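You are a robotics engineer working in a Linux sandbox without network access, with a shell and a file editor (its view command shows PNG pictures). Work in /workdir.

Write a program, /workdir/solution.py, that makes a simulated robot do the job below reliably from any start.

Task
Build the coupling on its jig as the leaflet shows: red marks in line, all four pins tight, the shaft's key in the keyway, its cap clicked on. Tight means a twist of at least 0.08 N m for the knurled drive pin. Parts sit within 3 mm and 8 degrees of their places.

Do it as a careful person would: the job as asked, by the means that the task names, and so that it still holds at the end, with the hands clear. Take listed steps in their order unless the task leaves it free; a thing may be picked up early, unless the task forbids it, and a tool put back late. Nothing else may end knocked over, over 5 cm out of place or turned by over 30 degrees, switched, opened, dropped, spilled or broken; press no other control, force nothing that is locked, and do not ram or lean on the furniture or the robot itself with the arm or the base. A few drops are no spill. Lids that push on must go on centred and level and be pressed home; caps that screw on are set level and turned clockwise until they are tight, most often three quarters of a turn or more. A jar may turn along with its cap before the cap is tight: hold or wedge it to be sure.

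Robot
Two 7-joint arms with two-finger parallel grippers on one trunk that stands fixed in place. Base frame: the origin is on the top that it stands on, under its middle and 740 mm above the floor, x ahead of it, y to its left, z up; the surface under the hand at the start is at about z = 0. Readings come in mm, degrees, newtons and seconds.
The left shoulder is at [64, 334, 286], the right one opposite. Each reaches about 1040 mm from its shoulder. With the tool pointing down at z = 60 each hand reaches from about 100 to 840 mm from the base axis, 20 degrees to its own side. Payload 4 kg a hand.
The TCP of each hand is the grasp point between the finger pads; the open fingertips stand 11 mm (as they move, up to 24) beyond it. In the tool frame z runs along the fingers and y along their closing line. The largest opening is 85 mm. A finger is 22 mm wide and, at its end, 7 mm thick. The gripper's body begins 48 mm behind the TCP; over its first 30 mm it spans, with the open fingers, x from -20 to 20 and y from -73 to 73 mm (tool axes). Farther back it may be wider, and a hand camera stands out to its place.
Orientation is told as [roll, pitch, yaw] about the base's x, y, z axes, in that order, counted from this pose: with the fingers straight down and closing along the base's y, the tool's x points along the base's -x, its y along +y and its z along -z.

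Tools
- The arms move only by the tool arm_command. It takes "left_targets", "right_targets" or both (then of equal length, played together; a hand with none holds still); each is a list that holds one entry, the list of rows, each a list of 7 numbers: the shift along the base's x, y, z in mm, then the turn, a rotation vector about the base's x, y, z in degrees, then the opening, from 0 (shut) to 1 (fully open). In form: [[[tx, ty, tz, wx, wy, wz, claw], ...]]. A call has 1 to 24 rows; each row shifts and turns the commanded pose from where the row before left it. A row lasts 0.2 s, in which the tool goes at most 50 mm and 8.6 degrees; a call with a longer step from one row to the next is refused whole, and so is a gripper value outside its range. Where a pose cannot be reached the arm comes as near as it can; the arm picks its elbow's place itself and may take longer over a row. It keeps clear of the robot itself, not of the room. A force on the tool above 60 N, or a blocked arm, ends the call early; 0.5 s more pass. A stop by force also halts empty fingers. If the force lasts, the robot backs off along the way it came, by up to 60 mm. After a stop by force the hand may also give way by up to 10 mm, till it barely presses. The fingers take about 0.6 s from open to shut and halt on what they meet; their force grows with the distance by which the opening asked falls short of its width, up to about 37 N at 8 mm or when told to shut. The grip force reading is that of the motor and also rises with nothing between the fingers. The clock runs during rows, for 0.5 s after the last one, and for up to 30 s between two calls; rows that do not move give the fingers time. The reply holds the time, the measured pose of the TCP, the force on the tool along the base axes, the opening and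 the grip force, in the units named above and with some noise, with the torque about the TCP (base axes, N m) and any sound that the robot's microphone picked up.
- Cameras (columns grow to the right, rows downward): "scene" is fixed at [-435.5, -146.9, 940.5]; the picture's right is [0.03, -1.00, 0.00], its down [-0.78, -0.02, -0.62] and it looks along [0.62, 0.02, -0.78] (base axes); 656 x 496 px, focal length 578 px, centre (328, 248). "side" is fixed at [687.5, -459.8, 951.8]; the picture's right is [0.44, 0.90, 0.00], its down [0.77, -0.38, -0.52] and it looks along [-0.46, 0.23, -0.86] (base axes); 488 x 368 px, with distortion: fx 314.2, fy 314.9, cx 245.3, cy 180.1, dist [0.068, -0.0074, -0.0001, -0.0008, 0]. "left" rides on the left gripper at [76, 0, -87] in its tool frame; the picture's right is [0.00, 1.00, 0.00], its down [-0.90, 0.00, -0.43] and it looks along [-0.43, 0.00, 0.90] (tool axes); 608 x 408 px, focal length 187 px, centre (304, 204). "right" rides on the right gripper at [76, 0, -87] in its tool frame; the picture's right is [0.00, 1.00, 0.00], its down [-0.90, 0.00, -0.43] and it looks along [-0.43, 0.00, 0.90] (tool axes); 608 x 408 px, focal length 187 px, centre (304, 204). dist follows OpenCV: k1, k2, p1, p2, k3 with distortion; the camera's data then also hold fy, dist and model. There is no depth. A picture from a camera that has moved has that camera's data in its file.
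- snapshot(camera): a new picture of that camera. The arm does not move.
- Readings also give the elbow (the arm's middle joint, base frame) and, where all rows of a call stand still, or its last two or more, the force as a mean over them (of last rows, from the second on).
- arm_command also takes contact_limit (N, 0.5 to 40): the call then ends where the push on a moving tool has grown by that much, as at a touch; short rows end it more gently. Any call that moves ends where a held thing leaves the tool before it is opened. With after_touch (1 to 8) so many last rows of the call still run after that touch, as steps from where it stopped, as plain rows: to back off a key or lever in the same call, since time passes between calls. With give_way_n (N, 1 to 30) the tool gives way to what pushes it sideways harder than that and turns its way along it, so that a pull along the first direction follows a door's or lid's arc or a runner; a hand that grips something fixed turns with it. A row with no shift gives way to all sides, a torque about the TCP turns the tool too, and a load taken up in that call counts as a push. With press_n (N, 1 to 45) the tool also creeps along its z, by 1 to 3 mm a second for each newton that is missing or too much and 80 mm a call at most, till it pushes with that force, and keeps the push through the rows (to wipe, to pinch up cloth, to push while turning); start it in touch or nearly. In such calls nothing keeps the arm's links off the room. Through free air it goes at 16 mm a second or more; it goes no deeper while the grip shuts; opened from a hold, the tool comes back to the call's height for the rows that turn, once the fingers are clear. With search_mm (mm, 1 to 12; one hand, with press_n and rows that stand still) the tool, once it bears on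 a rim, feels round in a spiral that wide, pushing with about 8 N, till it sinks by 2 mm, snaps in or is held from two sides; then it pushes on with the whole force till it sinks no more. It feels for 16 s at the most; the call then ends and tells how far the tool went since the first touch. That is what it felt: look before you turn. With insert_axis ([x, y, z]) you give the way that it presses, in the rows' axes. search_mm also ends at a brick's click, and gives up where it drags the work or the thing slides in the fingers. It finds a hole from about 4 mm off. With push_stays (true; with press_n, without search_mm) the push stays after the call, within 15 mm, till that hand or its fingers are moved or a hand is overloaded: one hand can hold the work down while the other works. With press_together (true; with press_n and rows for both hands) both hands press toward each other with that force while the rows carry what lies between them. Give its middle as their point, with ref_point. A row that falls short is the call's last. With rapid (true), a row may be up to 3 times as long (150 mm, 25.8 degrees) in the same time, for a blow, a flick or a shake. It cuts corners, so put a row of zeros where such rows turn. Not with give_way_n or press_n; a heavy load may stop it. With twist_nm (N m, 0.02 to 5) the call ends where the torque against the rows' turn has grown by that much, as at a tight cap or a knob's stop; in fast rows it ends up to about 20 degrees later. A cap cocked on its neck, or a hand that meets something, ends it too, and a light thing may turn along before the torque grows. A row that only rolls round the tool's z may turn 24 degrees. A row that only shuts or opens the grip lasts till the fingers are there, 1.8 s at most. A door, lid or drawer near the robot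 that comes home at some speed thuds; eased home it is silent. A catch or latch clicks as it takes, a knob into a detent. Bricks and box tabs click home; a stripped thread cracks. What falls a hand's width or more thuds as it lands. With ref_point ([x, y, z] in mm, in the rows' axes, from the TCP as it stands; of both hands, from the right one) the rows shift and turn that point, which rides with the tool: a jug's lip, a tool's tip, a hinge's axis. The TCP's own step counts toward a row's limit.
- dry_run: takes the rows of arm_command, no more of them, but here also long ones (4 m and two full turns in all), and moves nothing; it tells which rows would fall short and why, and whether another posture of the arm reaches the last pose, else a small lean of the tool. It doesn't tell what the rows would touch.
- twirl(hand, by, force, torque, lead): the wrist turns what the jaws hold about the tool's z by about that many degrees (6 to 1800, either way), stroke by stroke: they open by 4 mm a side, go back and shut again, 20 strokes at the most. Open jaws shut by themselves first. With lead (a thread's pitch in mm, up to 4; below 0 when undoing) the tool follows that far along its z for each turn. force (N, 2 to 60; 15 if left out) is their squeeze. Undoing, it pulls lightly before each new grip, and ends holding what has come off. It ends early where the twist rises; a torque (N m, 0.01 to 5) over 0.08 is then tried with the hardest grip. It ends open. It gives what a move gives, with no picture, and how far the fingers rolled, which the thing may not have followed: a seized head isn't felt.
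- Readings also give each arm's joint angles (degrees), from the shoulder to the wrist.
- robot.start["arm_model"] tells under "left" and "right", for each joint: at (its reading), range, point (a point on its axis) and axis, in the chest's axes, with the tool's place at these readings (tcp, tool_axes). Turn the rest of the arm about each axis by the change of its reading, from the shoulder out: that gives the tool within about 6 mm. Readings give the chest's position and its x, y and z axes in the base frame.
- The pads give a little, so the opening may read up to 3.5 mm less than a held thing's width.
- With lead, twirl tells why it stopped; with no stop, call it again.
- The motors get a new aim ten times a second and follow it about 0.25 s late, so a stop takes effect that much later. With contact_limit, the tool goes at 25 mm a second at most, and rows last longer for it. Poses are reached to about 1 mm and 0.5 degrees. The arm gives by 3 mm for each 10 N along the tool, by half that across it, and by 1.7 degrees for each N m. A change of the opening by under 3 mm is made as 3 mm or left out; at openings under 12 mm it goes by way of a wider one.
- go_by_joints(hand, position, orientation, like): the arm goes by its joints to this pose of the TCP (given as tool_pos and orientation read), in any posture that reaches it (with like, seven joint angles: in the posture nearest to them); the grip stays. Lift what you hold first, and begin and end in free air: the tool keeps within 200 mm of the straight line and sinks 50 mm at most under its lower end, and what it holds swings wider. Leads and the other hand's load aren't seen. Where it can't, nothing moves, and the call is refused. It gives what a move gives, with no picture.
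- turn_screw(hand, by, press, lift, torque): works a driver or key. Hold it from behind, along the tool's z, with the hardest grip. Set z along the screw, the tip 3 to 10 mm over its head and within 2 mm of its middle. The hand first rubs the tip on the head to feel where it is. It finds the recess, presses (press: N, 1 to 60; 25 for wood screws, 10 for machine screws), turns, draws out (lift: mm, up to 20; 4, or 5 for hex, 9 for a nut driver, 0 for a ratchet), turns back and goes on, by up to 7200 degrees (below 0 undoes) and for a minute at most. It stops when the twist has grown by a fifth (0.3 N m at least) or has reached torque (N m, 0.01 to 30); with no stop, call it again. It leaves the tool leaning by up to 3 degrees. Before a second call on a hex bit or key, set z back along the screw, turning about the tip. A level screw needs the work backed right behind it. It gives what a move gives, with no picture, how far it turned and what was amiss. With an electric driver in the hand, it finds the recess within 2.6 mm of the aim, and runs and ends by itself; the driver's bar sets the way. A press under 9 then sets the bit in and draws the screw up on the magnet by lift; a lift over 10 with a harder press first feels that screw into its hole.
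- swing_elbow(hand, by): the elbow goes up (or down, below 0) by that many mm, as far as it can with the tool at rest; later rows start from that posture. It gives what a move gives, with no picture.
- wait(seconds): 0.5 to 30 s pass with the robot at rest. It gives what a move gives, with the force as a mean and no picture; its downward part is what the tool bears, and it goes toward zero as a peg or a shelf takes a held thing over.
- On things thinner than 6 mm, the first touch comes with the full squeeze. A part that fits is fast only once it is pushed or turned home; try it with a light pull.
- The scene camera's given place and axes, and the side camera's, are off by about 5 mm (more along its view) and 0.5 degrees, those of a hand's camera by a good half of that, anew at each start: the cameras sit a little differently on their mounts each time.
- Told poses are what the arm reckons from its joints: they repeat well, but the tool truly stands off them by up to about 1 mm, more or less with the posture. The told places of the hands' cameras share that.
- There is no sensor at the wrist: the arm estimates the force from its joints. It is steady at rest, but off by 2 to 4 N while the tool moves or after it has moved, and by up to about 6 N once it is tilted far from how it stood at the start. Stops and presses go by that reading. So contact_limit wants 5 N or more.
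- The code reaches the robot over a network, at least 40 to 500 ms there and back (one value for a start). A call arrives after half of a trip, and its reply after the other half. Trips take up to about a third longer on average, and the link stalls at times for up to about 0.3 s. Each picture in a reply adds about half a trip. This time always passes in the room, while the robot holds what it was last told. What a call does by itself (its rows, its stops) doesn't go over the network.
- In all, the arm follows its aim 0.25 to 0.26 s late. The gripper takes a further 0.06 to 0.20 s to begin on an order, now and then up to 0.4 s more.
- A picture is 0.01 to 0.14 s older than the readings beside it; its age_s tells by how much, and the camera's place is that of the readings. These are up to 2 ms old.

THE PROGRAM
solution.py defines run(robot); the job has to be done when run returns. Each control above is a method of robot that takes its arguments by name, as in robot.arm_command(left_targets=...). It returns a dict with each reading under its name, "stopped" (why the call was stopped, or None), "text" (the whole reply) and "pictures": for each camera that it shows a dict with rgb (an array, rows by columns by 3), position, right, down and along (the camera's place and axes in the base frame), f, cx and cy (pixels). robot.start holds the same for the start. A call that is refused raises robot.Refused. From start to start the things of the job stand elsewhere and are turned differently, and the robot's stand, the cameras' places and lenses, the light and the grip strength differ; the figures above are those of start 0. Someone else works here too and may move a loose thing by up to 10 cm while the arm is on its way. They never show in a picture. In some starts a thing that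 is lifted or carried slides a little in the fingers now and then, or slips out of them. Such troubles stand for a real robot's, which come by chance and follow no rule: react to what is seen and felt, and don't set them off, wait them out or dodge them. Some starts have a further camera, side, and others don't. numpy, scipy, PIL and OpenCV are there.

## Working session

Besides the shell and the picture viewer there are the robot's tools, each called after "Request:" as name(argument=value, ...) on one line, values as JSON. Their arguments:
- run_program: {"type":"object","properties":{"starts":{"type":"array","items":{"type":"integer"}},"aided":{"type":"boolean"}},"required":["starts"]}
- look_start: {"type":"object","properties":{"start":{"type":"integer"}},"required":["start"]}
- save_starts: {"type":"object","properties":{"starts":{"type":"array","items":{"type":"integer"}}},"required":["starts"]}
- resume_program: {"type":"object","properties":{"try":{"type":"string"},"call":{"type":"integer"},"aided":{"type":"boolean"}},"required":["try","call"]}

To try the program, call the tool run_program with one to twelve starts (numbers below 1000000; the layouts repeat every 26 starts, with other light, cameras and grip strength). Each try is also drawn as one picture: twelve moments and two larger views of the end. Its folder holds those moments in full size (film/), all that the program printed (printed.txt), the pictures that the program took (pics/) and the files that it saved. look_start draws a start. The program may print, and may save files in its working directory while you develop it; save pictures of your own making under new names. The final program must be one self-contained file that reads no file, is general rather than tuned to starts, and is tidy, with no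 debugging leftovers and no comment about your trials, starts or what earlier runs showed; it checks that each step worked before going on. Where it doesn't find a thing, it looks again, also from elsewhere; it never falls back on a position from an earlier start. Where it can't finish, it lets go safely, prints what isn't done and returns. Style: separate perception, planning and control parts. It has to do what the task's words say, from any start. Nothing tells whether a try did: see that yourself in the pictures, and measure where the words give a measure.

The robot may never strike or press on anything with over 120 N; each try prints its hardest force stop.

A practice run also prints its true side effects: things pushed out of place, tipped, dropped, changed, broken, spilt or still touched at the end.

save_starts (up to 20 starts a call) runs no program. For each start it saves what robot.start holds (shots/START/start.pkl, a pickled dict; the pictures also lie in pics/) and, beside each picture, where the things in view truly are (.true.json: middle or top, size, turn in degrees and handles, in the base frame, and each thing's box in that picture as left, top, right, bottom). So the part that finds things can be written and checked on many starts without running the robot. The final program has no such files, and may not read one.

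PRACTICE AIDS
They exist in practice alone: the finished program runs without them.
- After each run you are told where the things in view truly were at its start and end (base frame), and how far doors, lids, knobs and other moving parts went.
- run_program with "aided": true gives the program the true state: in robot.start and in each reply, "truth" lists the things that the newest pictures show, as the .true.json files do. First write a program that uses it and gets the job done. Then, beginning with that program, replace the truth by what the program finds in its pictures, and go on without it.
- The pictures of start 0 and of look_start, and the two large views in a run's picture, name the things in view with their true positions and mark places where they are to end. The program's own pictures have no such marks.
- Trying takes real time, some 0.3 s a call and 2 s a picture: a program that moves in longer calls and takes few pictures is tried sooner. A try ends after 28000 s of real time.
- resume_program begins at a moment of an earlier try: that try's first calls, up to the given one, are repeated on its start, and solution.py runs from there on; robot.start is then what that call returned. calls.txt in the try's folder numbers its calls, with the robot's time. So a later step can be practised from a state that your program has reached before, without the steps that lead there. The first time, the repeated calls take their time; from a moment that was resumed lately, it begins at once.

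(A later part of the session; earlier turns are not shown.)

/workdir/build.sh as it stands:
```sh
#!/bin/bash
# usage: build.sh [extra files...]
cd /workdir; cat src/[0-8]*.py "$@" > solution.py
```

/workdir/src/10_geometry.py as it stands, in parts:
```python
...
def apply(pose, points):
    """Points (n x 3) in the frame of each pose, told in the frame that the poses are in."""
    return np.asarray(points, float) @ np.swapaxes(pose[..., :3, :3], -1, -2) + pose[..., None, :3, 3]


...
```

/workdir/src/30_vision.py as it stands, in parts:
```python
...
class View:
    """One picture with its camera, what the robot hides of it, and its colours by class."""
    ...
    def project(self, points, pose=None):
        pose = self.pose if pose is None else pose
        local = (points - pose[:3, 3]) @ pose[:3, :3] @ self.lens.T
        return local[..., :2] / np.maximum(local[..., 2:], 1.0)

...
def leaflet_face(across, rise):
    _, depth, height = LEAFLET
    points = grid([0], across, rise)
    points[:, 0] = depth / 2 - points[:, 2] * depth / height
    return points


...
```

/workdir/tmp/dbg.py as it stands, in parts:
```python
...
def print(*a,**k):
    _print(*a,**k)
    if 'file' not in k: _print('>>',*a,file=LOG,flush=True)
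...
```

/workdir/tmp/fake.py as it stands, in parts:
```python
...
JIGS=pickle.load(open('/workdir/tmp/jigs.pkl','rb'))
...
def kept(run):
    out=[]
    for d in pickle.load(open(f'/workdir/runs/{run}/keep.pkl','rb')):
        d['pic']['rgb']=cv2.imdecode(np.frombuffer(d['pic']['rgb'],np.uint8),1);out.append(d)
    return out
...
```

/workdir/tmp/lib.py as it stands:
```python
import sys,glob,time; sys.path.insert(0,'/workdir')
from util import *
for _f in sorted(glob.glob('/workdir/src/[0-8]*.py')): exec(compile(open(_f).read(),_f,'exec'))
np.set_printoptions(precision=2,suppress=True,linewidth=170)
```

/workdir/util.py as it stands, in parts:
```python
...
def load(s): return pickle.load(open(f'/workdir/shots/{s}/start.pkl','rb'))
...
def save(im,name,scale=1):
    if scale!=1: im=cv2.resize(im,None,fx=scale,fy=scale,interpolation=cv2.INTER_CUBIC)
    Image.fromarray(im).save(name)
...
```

```bash
cd /workdir && cat src/70_*.py src/80_*.py; cat tmp/fake.py; ls runs | tail -8
```

```text
class Eyes:
    """Carries the hand cameras about and keeps what is known of the station up to date."""

    SURVEYS = (grid([-110, 130], [-400, -140, 120, 380], [0]), grid([-190, 10, 210], [-520, -260, 0, 260, 520], [0]))
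    SURVEY_AIM = (35, 0, 230)

    def __init__(self, arms):
        self.arms, self.planner, self.station = arms, arms.planner, arms.planner.station
        self.jig_as_seen = {}

    def find_station(self):
        """Finds the jig, the leaflet and the wall; the hands turn to look about if that is needed."""
        arms, station = self.arms, self.station
        views = [arms.view_of(camera, picture) for camera, picture in arms.reading["pictures"].items()]
        sweeps = {side: 80.0 * np.sign(self.planner.joints[side][6] * self.planner.models[side].signs[6]) for side in SIDES}
        for least, rise in ((0.45, 40.0), (0.45, 0.0), (0.25, 0.0), (0.25, None)):
            jig_score, jig = find_jig(views)
            leaflet_score, leaflet = find_leaflet(views, jig)
            if min(jig_score, leaflet_score) > least:
                station.jig, station.leaflet, station.wall = jig, leaflet, find_back_wall(views, jig)
                return
            for side in SIDES if rise is not None else ():
                arms.move(side, shifted(arms.pose(side), rise * UP))
                pose = arms.pose(side)
                arms.move(side, make_pose(pose[:3, 3], spin(2, sweeps[side]) @ pose[:3, :3]))
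                views.append(arms.look(side))
        raise Trouble("the jig was not found")

    def viewpoint(self, target, aim, sides=SIDES, heading=None, lean=0.0):
        ways = [self.planner.viewpoint(side, target, aim, self.arms.spheres(side), heading, lean) for side in sides]
        return min(filter(None, ways), key=lambda way: way.cost, default=None)

    def look_from(self, way):
        self.arms.travel(way.side, way.joints)
        return self.arms.look(way.side)

    def calibrate(self, side):
        """Finds how the hand camera truly sits, by looking at the jig from all round."""
        top, views = self.station.jig[:3, 3] + JIG_TOP * UP, []
        heading = azimuth_of(top - self.planner.models[side].base)
        for turn, distance, lean in ((-135, 85, 0), (-45, 85, 0), (0, 85, 45), (0, 220, 0), (45, 85, 0), (135, 85, 0), (135, 85, -30)):
            way = self.viewpoint(top, (0, 0, distance), [side], heading + turn, lean)
            if way:
                views.append(self.look_from(way))
        fix, jig, match = calibrate_camera(views, self.station.jig)
        if len(views) < 3 or match < 0.4:
            raise Trouble(f"the {side} camera did not make out the jig")
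        self.arms.camera_fix[side] = fix
        self.station.jig = self.jig_as_seen[side] = jig
        return views

    def survey(self, targets):
        """Both arms look over their share of these places."""
        shares, views = {side: [] for side in SIDES}, []
        for target in targets:
            way = self.viewpoint(target, self.SURVEY_AIM)
            if way:
                shares[way.side].append(target)
        for side in sorted(SIDES, key=lambda s: np.linalg.norm(self.planner.models[s].base - self.station.jig[:3, 3])):
            if side not in self.jig_as_seen:
                views += self.calibrate(side)
            while shares[side]:
                here = self.arms.pose(side)[:3, 3]
                shares[side].sort(key=lambda target: -np.linalg.norm(target - here))
                way = self.viewpoint(shares[side].pop(), self.SURVEY_AIM, [side])
                if way:
                    views.append(self.look_from(way))
        return views

    def take_stock(self):
        """Lists the loose parts afresh, looking from more places if some are not seen at first."""
        station, views = self.station, []
        station.parts, station.surveyed = station.fitted(), False
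        wanted = {kind: kind.count - len(station.fitted(kind)) for kind in KINDS}
        for targets in self.SURVEYS:
            views += self.survey(apply(station.jig, targets))
            found = list_parts(views, station, wanted)
            if len(found) == sum(wanted.values()):
                break
        station.parts, station.surveyed = station.parts + found, True

    def confirm(self, side, part):
        """Sets a loose part's pose by a close look."""
        view, solids = self.arms.look(side), self.planner.bench_solids([part])
        near = [p for _, p in find_parts([view], self.station, part.middle, 130, 1.5, [part.kind], 0.25)]
        others = [p for p in self.station.parts if p is not part]
        for seen in [Part(part.kind, part.pose), *(p for p in near if not any(overlap(p, o) for o in others))]:
            if refine_part([view], seen, self.station.jig, solids) > 0.33:
                part.pose = seen.pose
                return view
        raise Missing(f"the {part.kind.name} is not where it was")

    def study_key(self, shaft):
        """Walks round the standing shaft until its key faces the camera."""
        solids, heading, views = self.planner.bench_solids([shaft]), None, []
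        for _ in range(6):
            way = self.viewpoint(shaft.point(14.0), (0, 0, 125), heading=heading, lean=-15.0)
            if way is None:
                break
            self.arms.travel(way.side, way.joints)
            views.append(self.confirm(way.side, shaft))
            plainness, pose = find_key(views, shaft.pose, solids)
            camera, key = azimuth_of(views[-1].pose[:3, 3] - shaft.middle), azimuth_of(pose[:3, 0])
            if plainness > 0.2 and (abs(wrap(camera - key)) < 30.0 or heading is not None and abs(wrap(heading - key)) < 15.0):
                shaft.pose = pose
                return
            heading = key if plainness > 0.2 else (camera if heading is None else heading) + 105.0
        raise Trouble("the shaft's key was not seen")

    def see_coupling(self, side, view):
        """Where the jig and the upper flange stand by this arm's reckoning."""
        solids = [solid for part in self.station.fitted() if part.kind is not FLANGE for solid in part_solids(part, 0.5)]
        flanges = self.station.fitted(FLANGE)
        jig = self.jig_as_seen[side]
        if flanges:
            start = upright((*jig[:2, 3], flanges[0].pose[2, 3]), azimuth_of(flanges[0].pose[:3, 0]))
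            share, pose = fit_edges([view], FLANGE, start, solids, 2.0, 15.0)
            if share > 0.4:
                flanges[0].pose = pose
        else:
            share, pose = fit_edges([view], JIG, jig, solids, 2.0, 2.5)
            if share > 0.4:
                self.jig_as_seen[side] = pose
        return share > 0.4


class Hands:
    """The handling of one part at a time: picking it up, fitting it, and putting it back if that fails."""

    TIGHTENING_TORQUE = 0.15
    TWIRL_TIPS = JIG_TOP + 42.2  # the fingertips' height on a pin's head: just above the hub

    def __init__(self, arms, eyes):
        self.arms, self.eyes, self.planner, self.station = arms, eyes, arms.planner, arms.planner.station

    # ---- picking up

    def aim_at(self, transfer):
        """Brings the hand near the part and looks. Gives the pose to grasp it from, or None if it has moved."""
        side, part = transfer.pick.side, transfer.part
        self.arms.set_opening(side, transfer.opening)
        self.arms.travel(side, transfer.pick.joints)
        planned = Part(part.kind, part.pose)
        self.eyes.confirm(side, part)
        if np.linalg.norm(part.middle - planned.middle) > 4.0 or np.linalg.norm(turn_between(planned.pose, part.pose)) > 8.0:
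            return None
        return part.pose @ np.linalg.inv(planned.pose) @ transfer.pick.poses[3]

    def grasp(self, transfer, grasp):
        """Takes hold of the part; gives its pose in the hand."""
        arms, side, part = self.arms, transfer.pick.side, transfer.part
        arms.move(side, backed_off(grasp, 30.0))
        arms.settle(side, backed_off(grasp, 30.0))
        if arms.feel_toward(side, grasp) < 2.5:
            arms.settle(side, grasp)
            arms.set_opening(side, 0.0)
            if self.holding(transfer):
                hold = np.linalg.inv(arms.pose(side)) @ part.pose
                return shifted(hold, (0.0, -apply(hold, apply(np.linalg.inv(part.pose), [grasp[:3, 3]]))[0, 1], 0.0))
            arms.set_opening(side, transfer.opening)
        arms.move(side, backed_off(grasp, LOOK_DISTANCE))
        raise Trouble(f"the hand did not get hold of the {part.kind.name}")

    def holding(self, transfer):
        return -3.5 < self.arms.width(transfer.pick.side) - transfer.width < 2.5

    def keep(self, transfer):
        if not self.holding(transfer):
            raise Missing(f"the {transfer.part.kind.name} slipped out of the hand")

    # ---- putting down

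    def let_go(self, transfer):
        arms, side = self.arms, transfer.pick.side
        arms.set_opening(side, transfer.width + RELEASE_PLAY)
        arms.load[side] = np.zeros((0, 4))
        arms.move(side, backed_off(arms.pose(side), 50.0))

    def set_down(self, transfer, target, hold):
        arms, side = self.arms, transfer.pick.side
        arms.move(side, shifted(target, 20.0 * UP))
        arms.feel_toward(side, shifted(target, -0.5 * UP), 10.0, 6.0)
        self.keep(transfer)
        transfer.part.pose = arms.pose(side) @ hold
        self.let_go(transfer)

    def insert(self, transfer, target):
        """Lowers the part into its seat, feeling for the hole if it meets the rim."""
        arms, side, seat = self.arms, transfer.pick.side, transfer.seat
        above = shifted(target, (seat.entry - seat.short + 4.0) * UP)

        def height():
            self.keep(transfer)
            return arms.pose(side)[2, 3] - target[2, 3]

        arms.feel_toward(side, above)
        arms.settle(side, above)
        arms.feel_toward(side, shifted(target, -0.7 * UP), 10.0, 6.0)
        if height() > 2.5:
            arms.rows(side, np.zeros((8, 6)), press_n=9.0, insert_axis=[0, 0, -1], search_mm=4.0)
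        if height() > 2.5:
            arms.move(side, shifted(arms.pose(side), (seat.entry + HOVER_HEIGHT - height()) * UP), 40.0)
            raise Trouble(f"the {transfer.part.kind.name} did not go in")

    def click_on(self, side):
        arms = self.arms
        start = arms.pose(side)
        for depth in (5.0, 8.0, 11.0):
            arms.feel_toward(side, shifted(start, -depth * UP), 5.0, 32.0)
            if "snap" in arms.reading["text"]:
                arms.move(side, shifted(start, -1.0 * UP), 10.0)
                return
        arms.move(side, shifted(start, HOVER_HEIGHT * UP), 40.0)
        raise Trouble("the cap did not click")

    # ---- whole moves

    def carry_out(self, transfer, place):
        """Does a transfer; tells whether the part is now fitted."""
        arms, side, part, seat = self.arms, transfer.pick.side, transfer.part, transfer.seat
        grasp = self.aim_at(transfer)
        if grasp is None:
            return False
        hold = self.grasp(transfer, grasp)
        self.station.parts.remove(part)
        arms.load[side] = part_spheres(part.kind, hold)
        self.probe(transfer, hold, "shut")
        arms.move(side, shifted(grasp, LIFT_HEIGHT * UP))
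        lifted = self.planner.joints[side]
        try:
            self.keep(transfer)
            arms.travel(side, transfer.place.joints)
            self.keep(transfer)
            view = self.probe(transfer, hold, "hover")
            if seat.on_bench:
                self.set_down(transfer, transfer.place.poses[2], hold)
            else:
                self.eyes.see_coupling(side, view)
                flanges = self.station.fitted(FLANGE)
                base = flanges[0].pose * [[1], [1], [0], [1]] + np.diag([0, 0, 1, 0]) if flanges else self.eyes.jig_as_seen[side]
                seat = seat_on(base, part.kind, place)
                axes = base[:3, :3] @ self.station.jig[:3, :3].T @ transfer.place.poses[2][:3, :3]
                self.insert(transfer, make_pose(seat.pose[:3, 3] + seat.short * UP - axes @ hold[:3, 3], axes))
                if part.kind is CAP:
                    self.click_on(side)
                self.let_go(transfer)
                part.pose, part.fitted = shifted(seat.pose, seat.short * (part.kind is PIN) * UP), True
        except Trouble:
            if self.holding(transfer):
                arms.travel(side, lifted)
                self.set_down(transfer, grasp, hold)
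                self.station.parts.append(part)
                raise
            arms.load[side] = np.zeros((0, 4))
            raise Missing(f"the {part.kind.name} slipped out of the hand")
        self.station.parts.append(part)
        return part.fitted

    def probe(self, transfer, hold, tag):
        return self.arms.look(transfer.pick.side)

    def tighten(self, pin):
        """Turns a pin that stands in its hole until it is tight."""
        arms, opening = self.arms, 2 * PIN.grip_radius + 10.0
        grips = tool_pose((*pin.pose[:2, 3], self.TWIRL_TIPS + fingertip_reach(2 * PIN.grip_radius)), np.arange(0.0, 360.0, 15.0))
        hand = hand_spheres(opening)
        swept = np.vstack([np.column_stack([hand[:, :3] @ spin(2, turn), hand[:, 3]]) for turn in range(0, 360, 30)])
        poses = np.stack([backed_off(grips, 50.0), grips], 1)
        ways = [way for side in SIDES for way in self.planner.reach(side, poses, [hand, swept], [])]
        if not ways:
            raise Trouble("a pin is out of reach")
        way = min(ways, key=lambda way: way.cost + (way.joints[6] / 100) ** 2)
        side = way.side
        arms.set_opening(side, opening)
        arms.travel(side, way.joints)
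        share, pose = fit_edges([arms.look(side)], PIN, pin.pose, [Post(self.station.jig[:3, 3], FLANGE_RADIUS, JIG_TOP + 21.0, 0.0)], 3.0)
        if share > 0.3:
            pin.pose = pose
        spot, turned, tight = (*pin.pose[:2, 3], way.poses[1][2, 3]), 0.0, False
        for _ in range(8):
            grip = tool_pose(spot, azimuth_of(arms.pose(side)[:3, 0]))
            if arms.feel_toward(side, grip) > 2.5:
                break
            reading = arms.call("twirl", hand=side, by=360, force=15, torque=self.TIGHTENING_TORQUE)
            turned += reading["fingers rolled"]
            tight = bool(reading["stopped"]) and reading["fingers rolled"] < 15.0
            if tight:
                break
        arms.move(side, backed_off(arms.pose(side), 50.0))
        if not tight:
            raise Trouble("a pin did not come tight")
        pin.pose = shifted(pin.pose, -5.0 * UP)


class Job:
    """The leaflet's steps in their order, each tried again after a fresh look if it goes wrong."""

    def __init__(self, robot):
        self.station = Station()
        self.planner = Planner(robot.start, self.station)
        self.transfers = TransferPlanner(self.planner)
        self.arms = Arms(robot, self.planner)
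        self.eyes = Eyes(self.arms)
        self.hands = Hands(self.arms, self.eyes)
        centre = np.zeros(3)
        self.steps = [("find the jig", self.find_jig),
                      *((f"put in bush {k + 1}", self.fit, BUSH, hole) for k, hole in enumerate(HOLES)),
                      ("put in the spigot", self.fit, SPIGOT, centre),
                      ("put on the spacer", self.fit, SPACER, centre),
                      ("put on the flange", self.fit, FLANGE, centre),
                      *((f"put in pin {k + 1}", self.fit, PIN, hole) for k, hole in enumerate(HOLES)),
                      *((f"tighten pin {k + 1}", self.tighten, k) for k in range(PIN.count)),
                      ("put in the shaft", self.fit, SHAFT, centre),
                      ("click on the cap", self.fit, CAP, centre)]

    def find_jig(self):
        self.eyes.find_station()
        self.planner.choose_rest()

    def fit(self, kind, place):
        for _ in range(6):
            if not self.station.surveyed:
                self.eyes.take_stock()
            if not self.station.loose(kind):
                raise Missing(f"no {kind.name} was found")
            if kind is SHAFT:
                self.eyes.study_key(self.station.loose(SHAFT)[0])
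            transfer = self.transfers.choose(kind, seat_on(self.station.jig, kind, place))
            if transfer is None:
                raise Missing(f"no way to bring a {kind.name} to its place")
            try:
                if self.hands.carry_out(transfer, place):
                    return
            except Trouble:
                self.transfers.failed_grasps.append(transfer.pick.poses[3])
                raise
        raise Trouble(f"the {kind.name} kept moving")

    def tighten(self, index):
        self.hands.tighten(self.station.fitted(PIN)[index])

    def attempt(self, name, action, *arguments):
        for _ in range(4):
            try:
                action(*arguments)
                return True
            except Trouble as trouble:
                print(f"{name}: {trouble}")
                self.station.surveyed &= not isinstance(trouble, Missing)
        return False

    def run(self):
        while self.steps and self.attempt(*self.steps[0]):
            self.steps.pop(0)
        for side in sorted(self.planner.rest, key=self.arms.resting.__contains__):
            self.attempt(f"clear the {side} hand", self.arms.rest, side)
        print("Not done: " + ", ".join(step[0] for step in self.steps) if self.steps else "The coupling is built.")


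def run(robot):
    Job(robot).run()
exec(open('/workdir/tmp/lib.py').read())
JIGS=pickle.load(open('/workdir/tmp/jigs.pkl','rb'))
NAMES={'buffer bush':BUSH,'centring spigot':SPIGOT,'bronze spacer':SPACER,'coupling flange':FLANGE,'keyed shaft':SHAFT,'shaft cap':CAP,'knurled drive pin':PIN}
def true_parts(T,n=None):
    out=[]
    for t in T:
        k=NAMES.get(t['name'])
        if not k: continue
        c=np.array(t['centre'],float)
        if t['tilt']>45:
            P=lying_pose(c,t['yaw'] if n is None else pickle.load(open('/workdir/tmp/ph.pkl','rb'))[n,tuple(c)],90-t['tilt']);P[:3,3]-=P[:3,2]*k.length/2
            if t['tilt']==90:P[2,3]=k.radius
        else: P=upright(c-UP*k.length/2,t['yaw']-90)
        out.append(Part(k,P))
    return out
class Fake:
    class Refused(Exception): pass
    def __init__(s,n):
        s.start=load(n);s.r=dict(s.start);s.m={k:ArmModel(s.start,k) for k in SIDES};s.calls=0
    def set(s,side,q):
        T=s.m[side].forward(q);s.r=dict(s.r)
        s.r[side+'_joint angles']=q.tolist();s.r[side+'_tool_pos']=T[:3,3].tolist();s.r[side+'_orientation']=Rotation.from_matrix(T[:3,:3]@TOOL_DOWN).as_euler('xyz',degrees=True).tolist();s.calls+=1
        return s.r
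    def go_by_joints(s,hand,position,orientation,like):
        s.r['time_s']+=1.2+np.abs(np.subtract(like,s.r[hand+'_joint angles'])).max()/20
        return s.set(hand,np.array(like))
def world(n):
    R=Fake(n);st=Station();st.jig,st.leaflet=JIGS[n];st.wall=528.
    pl=Planner(R.start,st);ar=Arms(R,pl);pl.choose_rest();return R,st,pl,ar
DATA={0:'007',14:'007',3:'008',6:'008',9:'008',17:'008',22:'008',24:'008'}
def data(n):
    out,jig,leaf,wall,fix,T=pickle.load(open(f'/workdir/runs/{DATA[n]}_start{n}/out.pkl','rb'))
    st=Station(jig,leaf,wall);V=[]
    for tag,cam,pic,sph,q in out:
        v=View(cam,pic,sph);v.pose=v.told@fix.get(cam,np.eye(4));v.hide_hull(st.leaflet_corners(6.));v.tag=tag;V.append(v)
    return st,V,T
def crop(v,X,half=36,scale=4,g=.7):
    u=v.project(np.array([X],float))[0];M=np.array([[1/scale,0,u[0]-half],[0,1/scale,u[1]-half]])
    im=cv2.warpAffine(v.rgb,M,(2*half*scale,2*half*scale),flags=cv2.INTER_CUBIC|cv2.WARP_INVERSE_MAP)
    return gamma(np.clip(im,0,255),g).copy(),lambda P:(P-(u-half))*scale
def data2(n):
    st,V,T=data(n)
    import os
    f=f'/workdir/tmp/fix{n}.pkl'
    if not os.path.exists(f): pickle.dump({side:calibrate_camera([v for v in V if v.tag=='survey' and v.name==side][:7],st.jig)[0] for side in SIDES},open(f,'wb'))
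    F=pickle.load(open(f,'rb'))
    for v in V: v.pose=v.told@F.get(v.name,np.eye(4))
    return st,V,T
KN={k.name:k for k in KINDS}
def kept(run):
    out=[]
    for d in pickle.load(open(f'/workdir/runs/{run}/keep.pkl','rb')):
        d['pic']['rgb']=cv2.imdecode(np.frombuffer(d['pic']['rgb'],np.uint8),1);out.append(d)
    return out
def view_of(d):
    v=View(d['cam'],d['pic'],d['sph'].astype(float))
    if d['fix'] is not None: v.pose=v.told@d['fix']
    st=Station(d['jig'],d['leaflet'],d['wall'],[Part(KN[n],p,f) for n,p,f in d['parts']])
    if st.leaflet is not None: v.hide_hull(st.leaflet_corners(6.))
    return v,st
def draw(im,v,P,col=(0,255,0),sc=1,closed=True):
    cv2.polylines(im,[np.round(((v.project(np.array(P,float))+.5)*sc-.5)*8).astype(np.int32)],closed,col,1,cv2.LINE_AA,3)
013_start0
014_start0
015_start0
016_start0
017_start0
017_start1
017_start2
017_start3
```

View /workdir/start0/pics/000_scene.png

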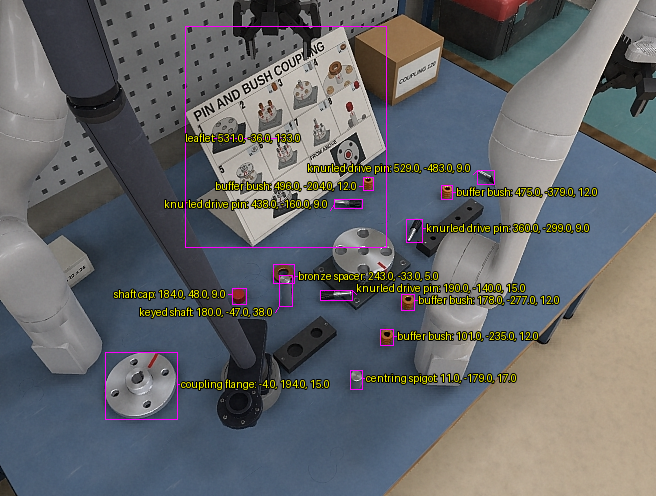

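```bash
cd /workdir && ls runs/017_start0 | head -30; ls runs/017_start0/film; cat runs/017_start0/printed.txt | tail -30; cat tmp/lib.py; cat util.py; ls pics tmp
```

```text
calls.txt
film
film.png
keep.pkl
log.txt
pics
printed.txt
solution.py
state_0.pkl
state_108.pkl
state_127.pkl
state_145.pkl
state_163.pkl
state_187.pkl
state_241.pkl
state_257.pkl
state_274.pkl
state_348.pkl
state_362.pkl
state_374.pkl
state_386.pkl
state_398.pkl
state_421.pkl
state_439.pkl
state_441.pkl
state_72.pkl
state_88.pkl
00_0s.png
01_49s.png
02_96s.png
03_140s.png
04_214s.png
05_320s.png
06_398s.png
07_557s.png
08_781s.png
09_1016s.png
10_1228s.png
11_1430s.png
put in pin 1: the pin slipped out of the hand
put in pin 4: the pin slipped out of the hand
The coupling is built.
import sys,glob,time; sys.path.insert(0,'/workdir')
from util import *
for _f in sorted(glob.glob('/workdir/src/[0-8]*.py')): exec(compile(open(_f).read(),_f,'exec'))
np.set_printoptions(precision=2,suppress=True,linewidth=170)
import pickle, numpy as np, cv2, json
from PIL import Image
def load(s): return pickle.load(open(f'/workdir/shots/{s}/start.pkl','rb'))
def truth(s):
    out=[]
    import glob
    for f in glob.glob(f'/workdir/shots/{s}/pics/*.true.json'):
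        for t in json.load(open(f))['things']:
            if not any(o['name']==t['name'] and o['centre']==t['centre'] for o in out): out.append(t)
    return out
def save(im,name,scale=1):
    if scale!=1: im=cv2.resize(im,None,fx=scale,fy=scale,interpolation=cv2.INTER_CUBIC)
    Image.fromarray(im).save(name)
from scipy.spatial.transform import Rotation as Rot
R0=np.diag([-1.,1,-1])
def ori(o): return Rot.from_euler('xyz',o,degrees=True).as_matrix()@R0
def proj(p,X):
    X=np.asarray(X,float)-p['position']; z=X@p['along']; x=X@p['right']/z; y=X@p['down']/z
    if 'dist' in p:
        k=p['dist'];r2=x*x+y*y;s=1+k[0]*r2+k[1]*r2*r2; x=x*s;y=y*s
    return np.stack([p['f']*x+p['cx'],p.get('fy',p['f'])*y+p['cy']],-1)
def ortho(p,O,U,V,ur,vr,res=0.25,grid=20):
    u=np.arange(ur[0],ur[1],res);v=np.arange(vr[0],vr[1],res)
    X=np.asarray(O,float)+u[None,:,None]*np.asarray(U,float)+v[:,None,None]*np.asarray(V,float)
    uv=(proj(p,X)-0.5).astype(np.float32)
    im=cv2.remap(p['rgb'],uv[...,0],uv[...,1],cv2.INTER_CUBIC)
    if grid:
        g=im.copy()
        for a in range(int(np.ceil(ur[0]/grid))*grid,ur[1],grid):
            x=int((a-ur[0])/res);cv2.line(g,(x,0),(x,len(v)),(0,255,0),1);cv2.putText(im,str(a),(x+1,10),0,.35,(255,0,0),1)
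        for a in range(int(np.ceil(vr[0]/grid))*grid,vr[1],grid):
            y=int((a-vr[0])/res);cv2.line(g,(0,y),(len(u),y),(0,255,0),1);cv2.putText(im,str(a),(0,y-1),0,.35,(255,0,0),1)
        im=cv2.addWeighted(im,.7,g,.3,0)
    return im
def gamma(im,g=.55): return (255*(im/255.)**g).astype(np.uint8)
import os
STARTS=[s for s in range(26) if os.path.exists(f'/workdir/shots/{s}/start.pkl')]
pics:

tmp:
a.png
b.png
ba.py
cal0.npy
col.py
collect.py
dbg.py
dist.py
dist2.py
exp1.py
exp2.py
fake.py
fix0.pkl
fix14.pkl
fix17.pkl
fix22.pkl
fix24.pkl
fix3.pkl
fix6.pkl
fix9.pkl
fk.py
jigs.pkl
lib.py
m0.png
m1.png
m2.png
m3.png
m4.png
mini.py
mkres.py
o1.txt
o2.txt
ph.pkl
res.py
sheet.py
t1.py
t10.py
t11.py
t12.py
t13.py
t14.py
t2.py
t3.py
t4.py
t5.py
t6.py
t7.py
t8.py
t9.py
```

```bash
cd /workdir && ./build.sh tmp/dbg.py && cat > tmp/leaf.py <<'E'
exec(open('/workdir/tmp/fake.py').read())
best=[]
for run in ['017_start0','017_start1','017_start3']:
    for d in kept(run)[:70]:
        if d['leaflet'] is None: continue
        v=View(d['cam'],d['pic'],d['sph'].astype(float))
        P=apply(d['leaflet'],leaflet_face([-200,200],[10,255]))
        u=v.project(P)
        if (u>0).all() and (u<v.size).all():
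            best.append((cv2.contourArea(cv2.convexHull(u.astype(np.float32))),run,d['n'],d))
best.sort(key=lambda b:-b[0]);print([b[:3] for b in best[:5]])
ims=[]
for n in STARTS:
    p=load(n)['pictures']
    L=JIGS[n][1]
    for c in p:
        v=View(c,p[c],np.array([[0,0,-5000,1.]]))
        P=apply(L,leaflet_face([-210,210],[0,265]));u=v.project(P)
        if (u>0).all() and (u<v.size).all(): ims.append((cv2.contourArea(cv2.convexHull(u.astype(np.float32))),n,c,u,p[c]['rgb']))
ims.sort(key=lambda b:-b[0]);print([b[:3] for b in ims[:5]])
out=[]
for a,n,c,u,rgb in ims[:2]:
    H=cv2.getPerspectiveTransform(u.astype(np.float32),np.float32([[0,660],[0,0],[840,660],[840,0]]))
    out.append(cv2.warpPerspective(rgb,H,(840,660),flags=cv2.INTER_CUBIC))
save(np.hstack(out),'tmp/a.png')
E
python3 tmp/leaf.py
```

```text
[(6160.561494854977, '017_start0', 51), (6057.790697033983, '017_start0', 220)]
[(62457.73337272019, 2, 'right'), (44513.325321568176, 1, 'right'), (44235.354873523174, 17, 'left'), (42040.590076389024, 24, 'right'), (39130.066921343096, 14, 'right')]
```

Request:
run_program(starts=[2,4,5,6,7,8,9,10], aided=true)

```text
start 2: the program ran to its end; ended at 1436 s after 418 calls; force stops 0; side effects: none; picture: runs/018_start2/film.png
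truly, at the start (base frame, mm): buffer bush middle [41.0, 84.0, 12.0], turned -23.0 degrees; buffer bush middle [304.0, 47.0, 12.0], turned -106.0 degrees; buffer bush middle [284.0, -147.0, 12.0], turned -119.0 degrees; buffer bush middle [182.0, -194.0, 12.0], turned -3.0 degrees; centring spigot middle [86.0, 246.0, 17.0], turned -10.0 degrees; bronze spacer middle [209.0, 269.0, 5.0], turned -172.0 degrees; coupling flange middle [205.0, 440.0, 15.0], turned 144.0 degrees; keyed shaft middle [290.0, 245.0, 38.0], turned -13.0 degrees; shaft cap middle [304.0, 303.0, 9.0], turned 126.0 degrees; knurled drive pin middle [237.0, -126.0, 9.0], turned 149.0 degrees; knurled drive pin middle [116.0, 147.0, 9.0], turned 160.0 degrees; knurled drive pin middle [287.0, -208.0, 9.0], turned -57.0 degrees; knurled drive pin middle [217.0, -36.0, 9.0], turned 144.0 degrees; leaflet middle [492.0, 24.0, 133.0], turned -77.0 degrees; buffer box middle [600.0, 590.0, 26.0], turned -82.0 degrees
truly, at the end (base frame, mm): buffer bush middle [169.0, 161.0, 58.0], turned -165.0 degrees; buffer bush middle [169.0, 99.0, 58.0], turned -105.0 degrees; buffer bush middle [231.0, 99.0, 58.0], turned -45.0 degrees; buffer bush middle [232.0, 161.0, 58.0], turned 75.0 degrees; centring spigot middle [200.0, 130.0, 63.0], turned -50.0 degrees; bronze spacer middle [200.0, 130.0, 67.0], turned 68.0 degrees; coupling flange middle [200.0, 130.0, 87.0], turned -90.0 degrees; keyed shaft middle [199.0, 130.0, 118.0], turned -92.0 degrees; shaft cap middle [200.0, 130.0, 150.0], turned 92.0 degrees; knurled drive pin middle [232.0, 161.0, 80.0], turned 87.0 degrees; knurled drive pin middle [169.0, 162.0, 80.0], turned 168.0 degrees; knurled drive pin middle [231.0, 99.0, 80.0], turned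 -59.0 degrees; knurled drive pin middle [169.0, 99.0, 80.0], turned -93.0 degrees
put in bush 1: the hand did not get hold of the bush
The coupling is built.

start 4: the program ran to its end; ended at 1930 s after 613 calls; force stops 0; side effects: none; picture: runs/018_start4/film.png
truly, at the start (base frame, mm): buffer bush middle [111.0, -101.0, 12.0], turned 67.0 degrees; buffer bush middle [374.0, -535.0, 12.0], turned -130.0 degrees; buffer bush middle [135.0, -350.0, 12.0], turned -80.0 degrees; buffer bush middle [337.0, -191.0, 12.0], turned 41.0 degrees; centring spigot middle [44.0, -184.0, 17.0], turned 142.0 degrees; bronze spacer middle [221.0, 88.0, 5.0], turned -30.0 degrees; coupling flange middle [305.0, 273.0, 15.0], turned -57.0 degrees; keyed shaft middle [129.0, -213.0, 38.0], turned 83.0 degrees; shaft cap middle [273.0, 5.0, 9.0], turned -131.0 degrees; knurled drive pin middle [345.0, -277.0, 9.0], turned -68.0 degrees; knurled drive pin middle [270.0, -472.0, 9.0], turned -22.0 degrees; knurled drive pin middle [468.0, -396.0, 9.0], turned -32.0 degrees; knurled drive pin middle [322.0, -402.0, 9.0], turned -153.0 degrees; leaflet middle [506.0, -81.0, 133.0], turned -91.0 degrees; coupling carton middle [640.0, -740.0, 65.0], turned -93.0 degrees; buffer box middle [650.0, 240.0, 26.0], turned -82.0 degrees
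truly, at the end (base frame, mm): buffer bush middle [282.0, -251.0, 58.0], turned -15.0 degrees; buffer bush middle [281.0, -189.0, 58.0], turned -45.0 degrees; buffer bush middle [219.0, -189.0, 58.0], turned -105.0 degrees; centring spigot middle [250.0, -220.0, 63.0], turned -174.0 degrees; bronze spacer middle [250.0, -220.0, 67.0], turned -74.0 degrees; coupling flange middle [250.0, -220.0, 87.0], turned -90.0 degrees; keyed shaft middle [124.0, -275.0, 9.0], turned 54.0 degrees; shaft cap middle [255.0, 3.0, 9.0], turned -131.0 degrees; knurled drive pin middle [219.0, -189.0, 80.0], turned -61.0 degrees; knurled drive pin middle [281.0, -189.0, 80.0], turned 58.0 degrees; knurled drive pin middle [282.0, -251.0, 80.0], turned -104.0 degrees; knurled drive pin middle [219.0, -251.0, 80.0], turned -72.0 degrees
put in pin 2: the pin slipped out of the hand
put in pin 4: the pin slipped out of the hand
put in the shaft: the shaft did not go in
put in the shaft: the shaft slipped out of the hand
put in the shaft: no shaft was found
put in the shaft: no shaft was found
Not done: put in the shaft, click on the cap

start 5: the program ran to its end; ended at 1268 s after 359 calls; force stops 0; side effects: none; picture: runs/018_start5/film.png
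truly, at the start (base frame, mm): buffer bush middle [569.0, -534.0, 12.0], turned -2.0 degrees; buffer bush middle [261.0, -157.0, 12.0], turned -165.0 degrees; buffer bush middle [317.0, -403.0, 12.0], turned 162.0 degrees; buffer bush middle [622.0, -432.0, 12.0], turned -171.0 degrees; centring spigot middle [82.0, -188.0, 17.0], turned 5.0 degrees; bronze spacer middle [381.0, -150.0, 5.0], turned 132.0 degrees; coupling flange middle [213.0, -9.0, 15.0], turned -121.0 degrees; keyed shaft middle [441.0, -189.0, 38.0], turned 119.0 degrees; shaft cap middle [163.0, -323.0, 9.0], turned 167.0 degrees; knurled drive pin middle [570.0, -376.0, 9.0], turned -124.0 degrees; knurled drive pin middle [482.0, -283.0, 9.0], turned 157.0 degrees; knurled drive pin middle [406.0, -464.0, 9.0], turned 107.0 degrees; knurled drive pin middle [541.0, -447.0, 9.0], turned -53.0 degrees; leaflet middle [560.0, -126.0, 133.0], turned -46.0 degrees
truly, at the end (base frame, mm): buffer bush middle [377.0, -262.0, 58.0], turned 90.0 degrees; buffer bush middle [332.0, -306.0, 58.0], turned -180.0 degrees; buffer bush middle [289.0, -261.0, 58.0], turned 178.0 degrees; buffer bush middle [333.0, -218.0, 58.0], turned -90.0 degrees; centring spigot middle [332.0, -262.0, 63.0], turned 34.0 degrees; bronze spacer middle [333.0, -262.0, 67.0], turned 73.0 degrees; coupling flange middle [333.0, -262.0, 87.0], turned -45.0 degrees; keyed shaft middle [332.0, -263.0, 118.0], turned -48.0 degrees; shaft cap middle [333.0, -262.0, 150.0], turned 44.0 degrees; knurled drive pin middle [333.0, -218.0, 80.0], turned 117.0 degrees; knurled drive pin middle [377.0, -262.0, 80.0], turned -31.0 degrees; knurled drive pin middle [289.0, -262.0, 80.0], turned 119.0 degrees; knurled drive pin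 middle [332.0, -306.0, 80.0], turned -95.0 degrees; buffer box middle [290.0, 346.0, 26.0], turned -37.0 degrees
The coupling is built.

start 6: the program ran to its end; ended at 2052 s after 477 calls; force stops 0; side effects: none; picture: runs/018_start6/film.png
truly, at the start (base frame, mm): buffer bush middle [264.0, -84.0, 12.0], turned 68.0 degrees; buffer bush middle [154.0, -100.0, 12.0], turned 38.0 degrees; buffer bush middle [130.0, -49.0, 12.0], turned -20.0 degrees; buffer bush middle [313.0, 85.0, 12.0], turned -10.0 degrees; centring spigot middle [143.0, 381.0, 17.0], turned -75.0 degrees; bronze spacer middle [334.0, 172.0, 5.0], turned 170.0 degrees; coupling flange middle [279.0, 659.0, 15.0], turned 94.0 degrees; keyed shaft middle [322.0, 389.0, 38.0], turned -133.0 degrees; shaft cap middle [300.0, 543.0, 9.0], turned 103.0 degrees; knurled drive pin middle [271.0, 74.0, 9.0], turned -158.0 degrees; knurled drive pin middle [-6.0, 105.0, 9.0], turned -166.0 degrees; knurled drive pin middle [139.0, 199.0, 9.0], turned -46.0 degrees; knurled drive pin middle [120.0, 110.0, 9.0], turned -70.0 degrees; leaflet middle [503.0, 169.0, 133.0], turned -90.0 degrees
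truly, at the end (base frame, mm): buffer bush middle [281.0, 249.0, 58.0], turned 45.0 degrees; buffer bush middle [281.0, 311.0, 58.0], turned -45.0 degrees; buffer bush middle [219.0, 312.0, 58.0], turned -45.0 degrees; buffer bush middle [219.0, 249.0, 58.0], turned -16.0 degrees; bronze spacer middle [250.0, 280.0, 67.0], turned -161.0 degrees; coupling flange middle [250.0, 280.0, 87.0], turned -90.0 degrees; keyed shaft middle [322.0, 389.0, 38.0], turned -133.0 degrees; shaft cap middle [300.0, 543.0, 9.0], turned 103.0 degrees; knurled drive pin middle [219.0, 249.0, 80.0], turned -80.0 degrees; knurled drive pin middle [281.0, 249.0, 80.0], turned -43.0 degrees; knurled drive pin middle [281.0, 311.0, 85.0], turned 59.0 degrees; knurled drive pin middle [219.0, 312.0, 85.0], turned 40.0 degrees
put in bush 1: the hand did not get hold of the bush
tighten pin 1: a pin did not come tight
tighten pin 1: a pin did not come tight
tighten pin 1: a pin did not come tight
tighten pin 2: a pin did not come tight
tighten pin 2: a pin did not come tight
tighten pin 2: a pin did not come tight
tighten pin 2: a pin did not come tight
Not done: tighten pin 2, tighten pin 3, tighten pin 4, put in the shaft, click on the cap

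start 7: the program ran to its end; ended at 1071 s after 370 calls; force stops 0; side effects: none; picture: runs/018_start7/film.png
truly, at the start (base frame, mm): buffer bush middle [348.0, -275.0, 12.0], turned -92.0 degrees; buffer bush middle [198.0, -600.0, 12.0], turned -76.0 degrees; buffer bush middle [352.0, -136.0, 12.0], turned -180.0 degrees; buffer bush middle [356.0, -398.0, 12.0], turned -178.0 degrees; centring spigot middle [4.0, -77.0, 17.0], turned 90.0 degrees; bronze spacer middle [300.0, -64.0, 5.0], turned -80.0 degrees; coupling flange middle [420.0, 189.0, 15.0], turned -64.0 degrees; keyed shaft middle [250.0, -122.0, 38.0], turned -38.0 degrees; shaft cap middle [309.0, -127.0, 9.0], turned -53.0 degrees; knurled drive pin middle [145.0, -35.0, 9.0], turned 142.0 degrees; knurled drive pin middle [279.0, -374.0, 9.0], turned 124.0 degrees; knurled drive pin middle [400.0, -462.0, 9.0], turned 162.0 degrees; knurled drive pin middle [169.0, -277.0, 9.0], turned -109.0 degrees; leaflet middle [495.0, -201.0, 133.0], turned -93.0 degrees
truly, at the end (base frame, mm): buffer bush middle [281.0, -251.0, 58.0], turned -123.0 degrees; buffer bush middle [219.0, -251.0, 58.0], turned 155.0 degrees; buffer bush middle [219.0, -189.0, 58.0], turned -150.0 degrees; centring spigot middle [250.0, -220.0, 63.0], turned -138.0 degrees; bronze spacer middle [250.0, -220.0, 67.0], turned -99.0 degrees; coupling flange middle [250.0, -220.0, 87.0], turned -90.0 degrees; keyed shaft middle [250.0, -122.0, 38.0], turned -38.0 degrees; shaft cap middle [309.0, -127.0, 9.0], turned -53.0 degrees; knurled drive pin middle [281.0, -188.0, 85.0], turned 48.0 degrees; knurled drive pin middle [219.0, -251.0, 85.0], turned -75.0 degrees; knurled drive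 pin middle [281.0, -251.0, 85.0], turned -65.0 degrees; knurled drive pin middle [169.0, -277.0, 9.0], turned -109.0 degrees
put in pin 4: no way to bring a pin to its place
put in pin 4: no way to bring a pin to its place
put in pin 4: no way to bring a pin to its place
put in pin 4: no way to bring a pin to its place
Not done: put in pin 4, tighten pin 1, tighten pin 2, tighten pin 3, tighten pin 4, put in the shaft, click on the cap

start 8: the program ran to its end; ended at 1985 s after 674 calls; force stops 0; side effects: shaft cap on the floor; picture: runs/018_start8/film.png
truly, at the start (base frame, mm): buffer bush middle [428.0, -431.0, 12.0], turned -143.0 degrees; buffer bush middle [126.0, -117.0, 12.0], turned -103.0 degrees; buffer bush middle [351.0, -392.0, 12.0], turned 82.0 degrees; buffer bush middle [262.0, -552.0, 12.0], turned -50.0 degrees; centring spigot middle [168.0, -331.0, 17.0], turned 15.0 degrees; bronze spacer middle [402.0, -156.0, 5.0], turned 62.0 degrees; coupling flange middle [223.0, 204.0, 15.0], turned 84.0 degrees; keyed shaft middle [176.0, -245.0, 38.0], turned 53.0 degrees; shaft cap middle [109.0, -174.0, 9.0], turned -61.0 degrees; knurled drive pin middle [258.0, -44.0, 9.0], turned 172.0 degrees; knurled drive pin middle [277.0, -379.0, 9.0], turned -36.0 degrees; knurled drive pin middle [325.0, -455.0, 9.0], turned 118.0 degrees; knurled drive pin middle [378.0, -229.0, 9.0], turned 156.0 degrees; leaflet middle [573.0, -304.0, 133.0], turned -86.0 degrees
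truly, at the end (base frame, mm): buffer bush middle [281.0, -251.0, 58.0], turned -74.0 degrees; buffer bush middle [218.0, -251.0, 58.0], turned -105.0 degrees; buffer bush middle [281.0, -189.0, 58.0], turned 105.0 degrees; buffer bush middle [219.0, -189.0, 58.0], turned 45.0 degrees; centring spigot middle [250.0, -220.0, 63.0], turned 4.0 degrees; bronze spacer middle [250.0, -220.0, 67.0], turned 77.0 degrees; coupling flange middle [250.0, -220.0, 87.0], turned -91.0 degrees; keyed shaft middle [248.0, -220.0, 118.0], turned -93.0 degrees; shaft cap middle [-1916.0, -3578.0, -727.0], turned 50.0 degrees; knurled drive pin middle [281.0, -189.0, 80.0], turned 59.0 degrees; knurled drive pin middle [219.0, -189.0, 80.0], turned 70.0 degrees; knurled drive pin middle [281.0, -251.0, 80.0], turned 114.0 degrees; knurled drive pin middle [218.0, -251.0, 80.0], turned -76.0 degrees; spot drill middle [340.0, 805.0, 48.0], turned 90.0 degrees
put in pin 1: the pin slipped out of the hand
put in pin 2: the pin slipped out of the hand
put in the shaft: the shaft did not go in
put in the shaft: the shaft's key was not seen
click on the cap: the cap slipped out of the hand
click on the cap: no cap was found
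click on the cap: no cap was found
click on the cap: no cap was found
Not done: click on the cap

start 9: the program ran to its end; ended at 1841 s after 508 calls; force stops 0; side effects: none; picture: runs/018_start9/film.png
truly, at the start (base frame, mm): buffer bush middle [525.0, -381.0, 12.0], turned 65.0 degrees; buffer bush middle [554.0, -550.0, 12.0], turned -72.0 degrees; buffer bush middle [601.0, -489.0, 12.0], turned 51.0 degrees; buffer bush middle [313.0, -398.0, 12.0], turned 152.0 degrees; centring spigot middle [266.0, -141.0, 17.0], turned -9.0 degrees; bronze spacer middle [138.0, -286.0, 5.0], turned -120.0 degrees; coupling flange middle [176.0, 50.0, 15.0], turned 23.0 degrees; keyed shaft middle [84.0, -254.0, 38.0], turned 169.0 degrees; shaft cap middle [438.0, -154.0, 9.0], turned 167.0 degrees; knurled drive pin middle [475.0, -347.0, 9.0], turned 123.0 degrees; knurled drive pin middle [226.0, -344.0, 9.0], turned 96.0 degrees; knurled drive pin middle [469.0, -409.0, 9.0], turned 83.0 degrees; knurled drive pin middle [424.0, -294.0, 15.0], turned -65.0 degrees; leaflet middle [560.0, -85.0, 133.0], turned -46.0 degrees
truly, at the end (base frame, mm): buffer bush middle [332.0, -217.0, 58.0], turned 149.0 degrees; buffer bush middle [333.0, -305.0, 58.0], turned -61.0 degrees; buffer bush middle [376.0, -261.0, 58.0], turned 90.0 degrees; buffer bush middle [288.0, -261.0, 58.0], turned 149.0 degrees; centring spigot middle [332.0, -261.0, 63.0], turned 95.0 degrees; bronze spacer middle [332.0, -261.0, 67.0], turned -120.0 degrees; coupling flange middle [332.0, -261.0, 87.0], turned -45.0 degrees; keyed shaft middle [84.0, -254.0, 38.0], turned 169.0 degrees; shaft cap middle [438.0, -154.0, 9.0], turned 167.0 degrees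; knurled drive pin middle [376.0, -261.0, 80.0], turned -42.0 degrees; knurled drive pin middle [332.0, -305.0, 80.0], turned -72.0 degrees; knurled drive pin middle [288.0, -261.0, 80.0], turned 156.0 degrees; knurled drive pin middle [332.0, -217.0, 80.0], turned 133.0 degrees; buffer box middle [290.0, 346.0, 26.0], turned -37.0 degrees
put in pin 2: the pin did not go in
put in the shaft: the shaft is not where it was
put in the shaft: no way to bring a shaft to its place
put in the shaft: the shaft is not where it was
put in the shaft: no clear way for the left arm
Not done: put in the shaft, click on the cap

start 10: the program ran to its end; ended at 937 s after 351 calls; force stops 0; side effects: none; picture: runs/018_start10/film.png
truly, at the start (base frame, mm): buffer bush middle [378.0, -126.0, 12.0], turned 108.0 degrees; buffer bush middle [498.0, -214.0, 12.0], turned -58.0 degrees; buffer bush middle [395.0, -484.0, 12.0], turned -40.0 degrees; buffer bush middle [203.0, -338.0, 12.0], turned -152.0 degrees; centring spigot middle [325.0, -48.0, 17.0], turned -34.0 degrees; bronze spacer middle [-27.0, -195.0, 5.0], turned 55.0 degrees; coupling flange middle [38.0, 179.0, 15.0], turned -134.0 degrees; keyed shaft middle [207.0, -36.0, 38.0], turned -113.0 degrees; shaft cap middle [-87.0, -99.0, 9.0], turned 18.0 degrees; knurled drive pin middle [524.0, -329.0, 9.0], turned 99.0 degrees; knurled drive pin middle [319.0, -374.0, 9.0], turned -55.0 degrees; knurled drive pin middle [397.0, -285.0, 9.0], turned -47.0 degrees; knurled drive pin middle [424.0, -262.0, 9.0], turned -48.0 degrees; leaflet middle [534.0, -1.0, 133.0], turned -31.0 degrees
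truly, at the end (base frame, mm): buffer bush middle [264.0, -193.0, 70.0], turned -123.0 degrees; buffer bush middle [262.0, -235.0, 58.0], turned -85.0 degrees; buffer bush middle [262.0, -147.0, 58.0], turned 76.0 degrees; buffer bush middle [306.0, -191.0, 58.0], turned 105.0 degrees; centring spigot middle [325.0, -48.0, 17.0], turned -34.0 degrees; bronze spacer middle [-27.0, -195.0, 5.0], turned 55.0 degrees; coupling flange middle [38.0, 179.0, 15.0], turned -134.0 degrees; keyed shaft middle [207.0, -36.0, 38.0], turned -113.0 degrees; shaft cap middle [-87.0, -99.0, 9.0], turned 18.0 degrees; knurled drive pin middle [524.0, -329.0, 9.0], turned 99.0 degrees; knurled drive pin middle [319.0, -374.0, 9.0], turned -55.0 degrees; knurled drive pin middle [397.0, -285.0, 9.0], turned -47.0 degrees; knurled drive pin middle [424.0, -262.0, 9.0], turned -48.0 degrees; buffer box middle [219.0, 417.0, 26.0], turned -37.0 degrees
put in bush 2: the bush slipped out of the hand
put in bush 4: no bush was found
put in bush 4: the bush is not where it was
put in bush 4: no bush was found
put in bush 4: no bush was found
Not done: put in bush 4, put in the spigot, put on the spacer, put on the flange, put in pin 1, put in pin 2, put in pin 3, put in pin 4, tighten pin 1, tighten pin 2, tighten pin 3, tighten pin 4, put in the shaft, click on the cap
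```

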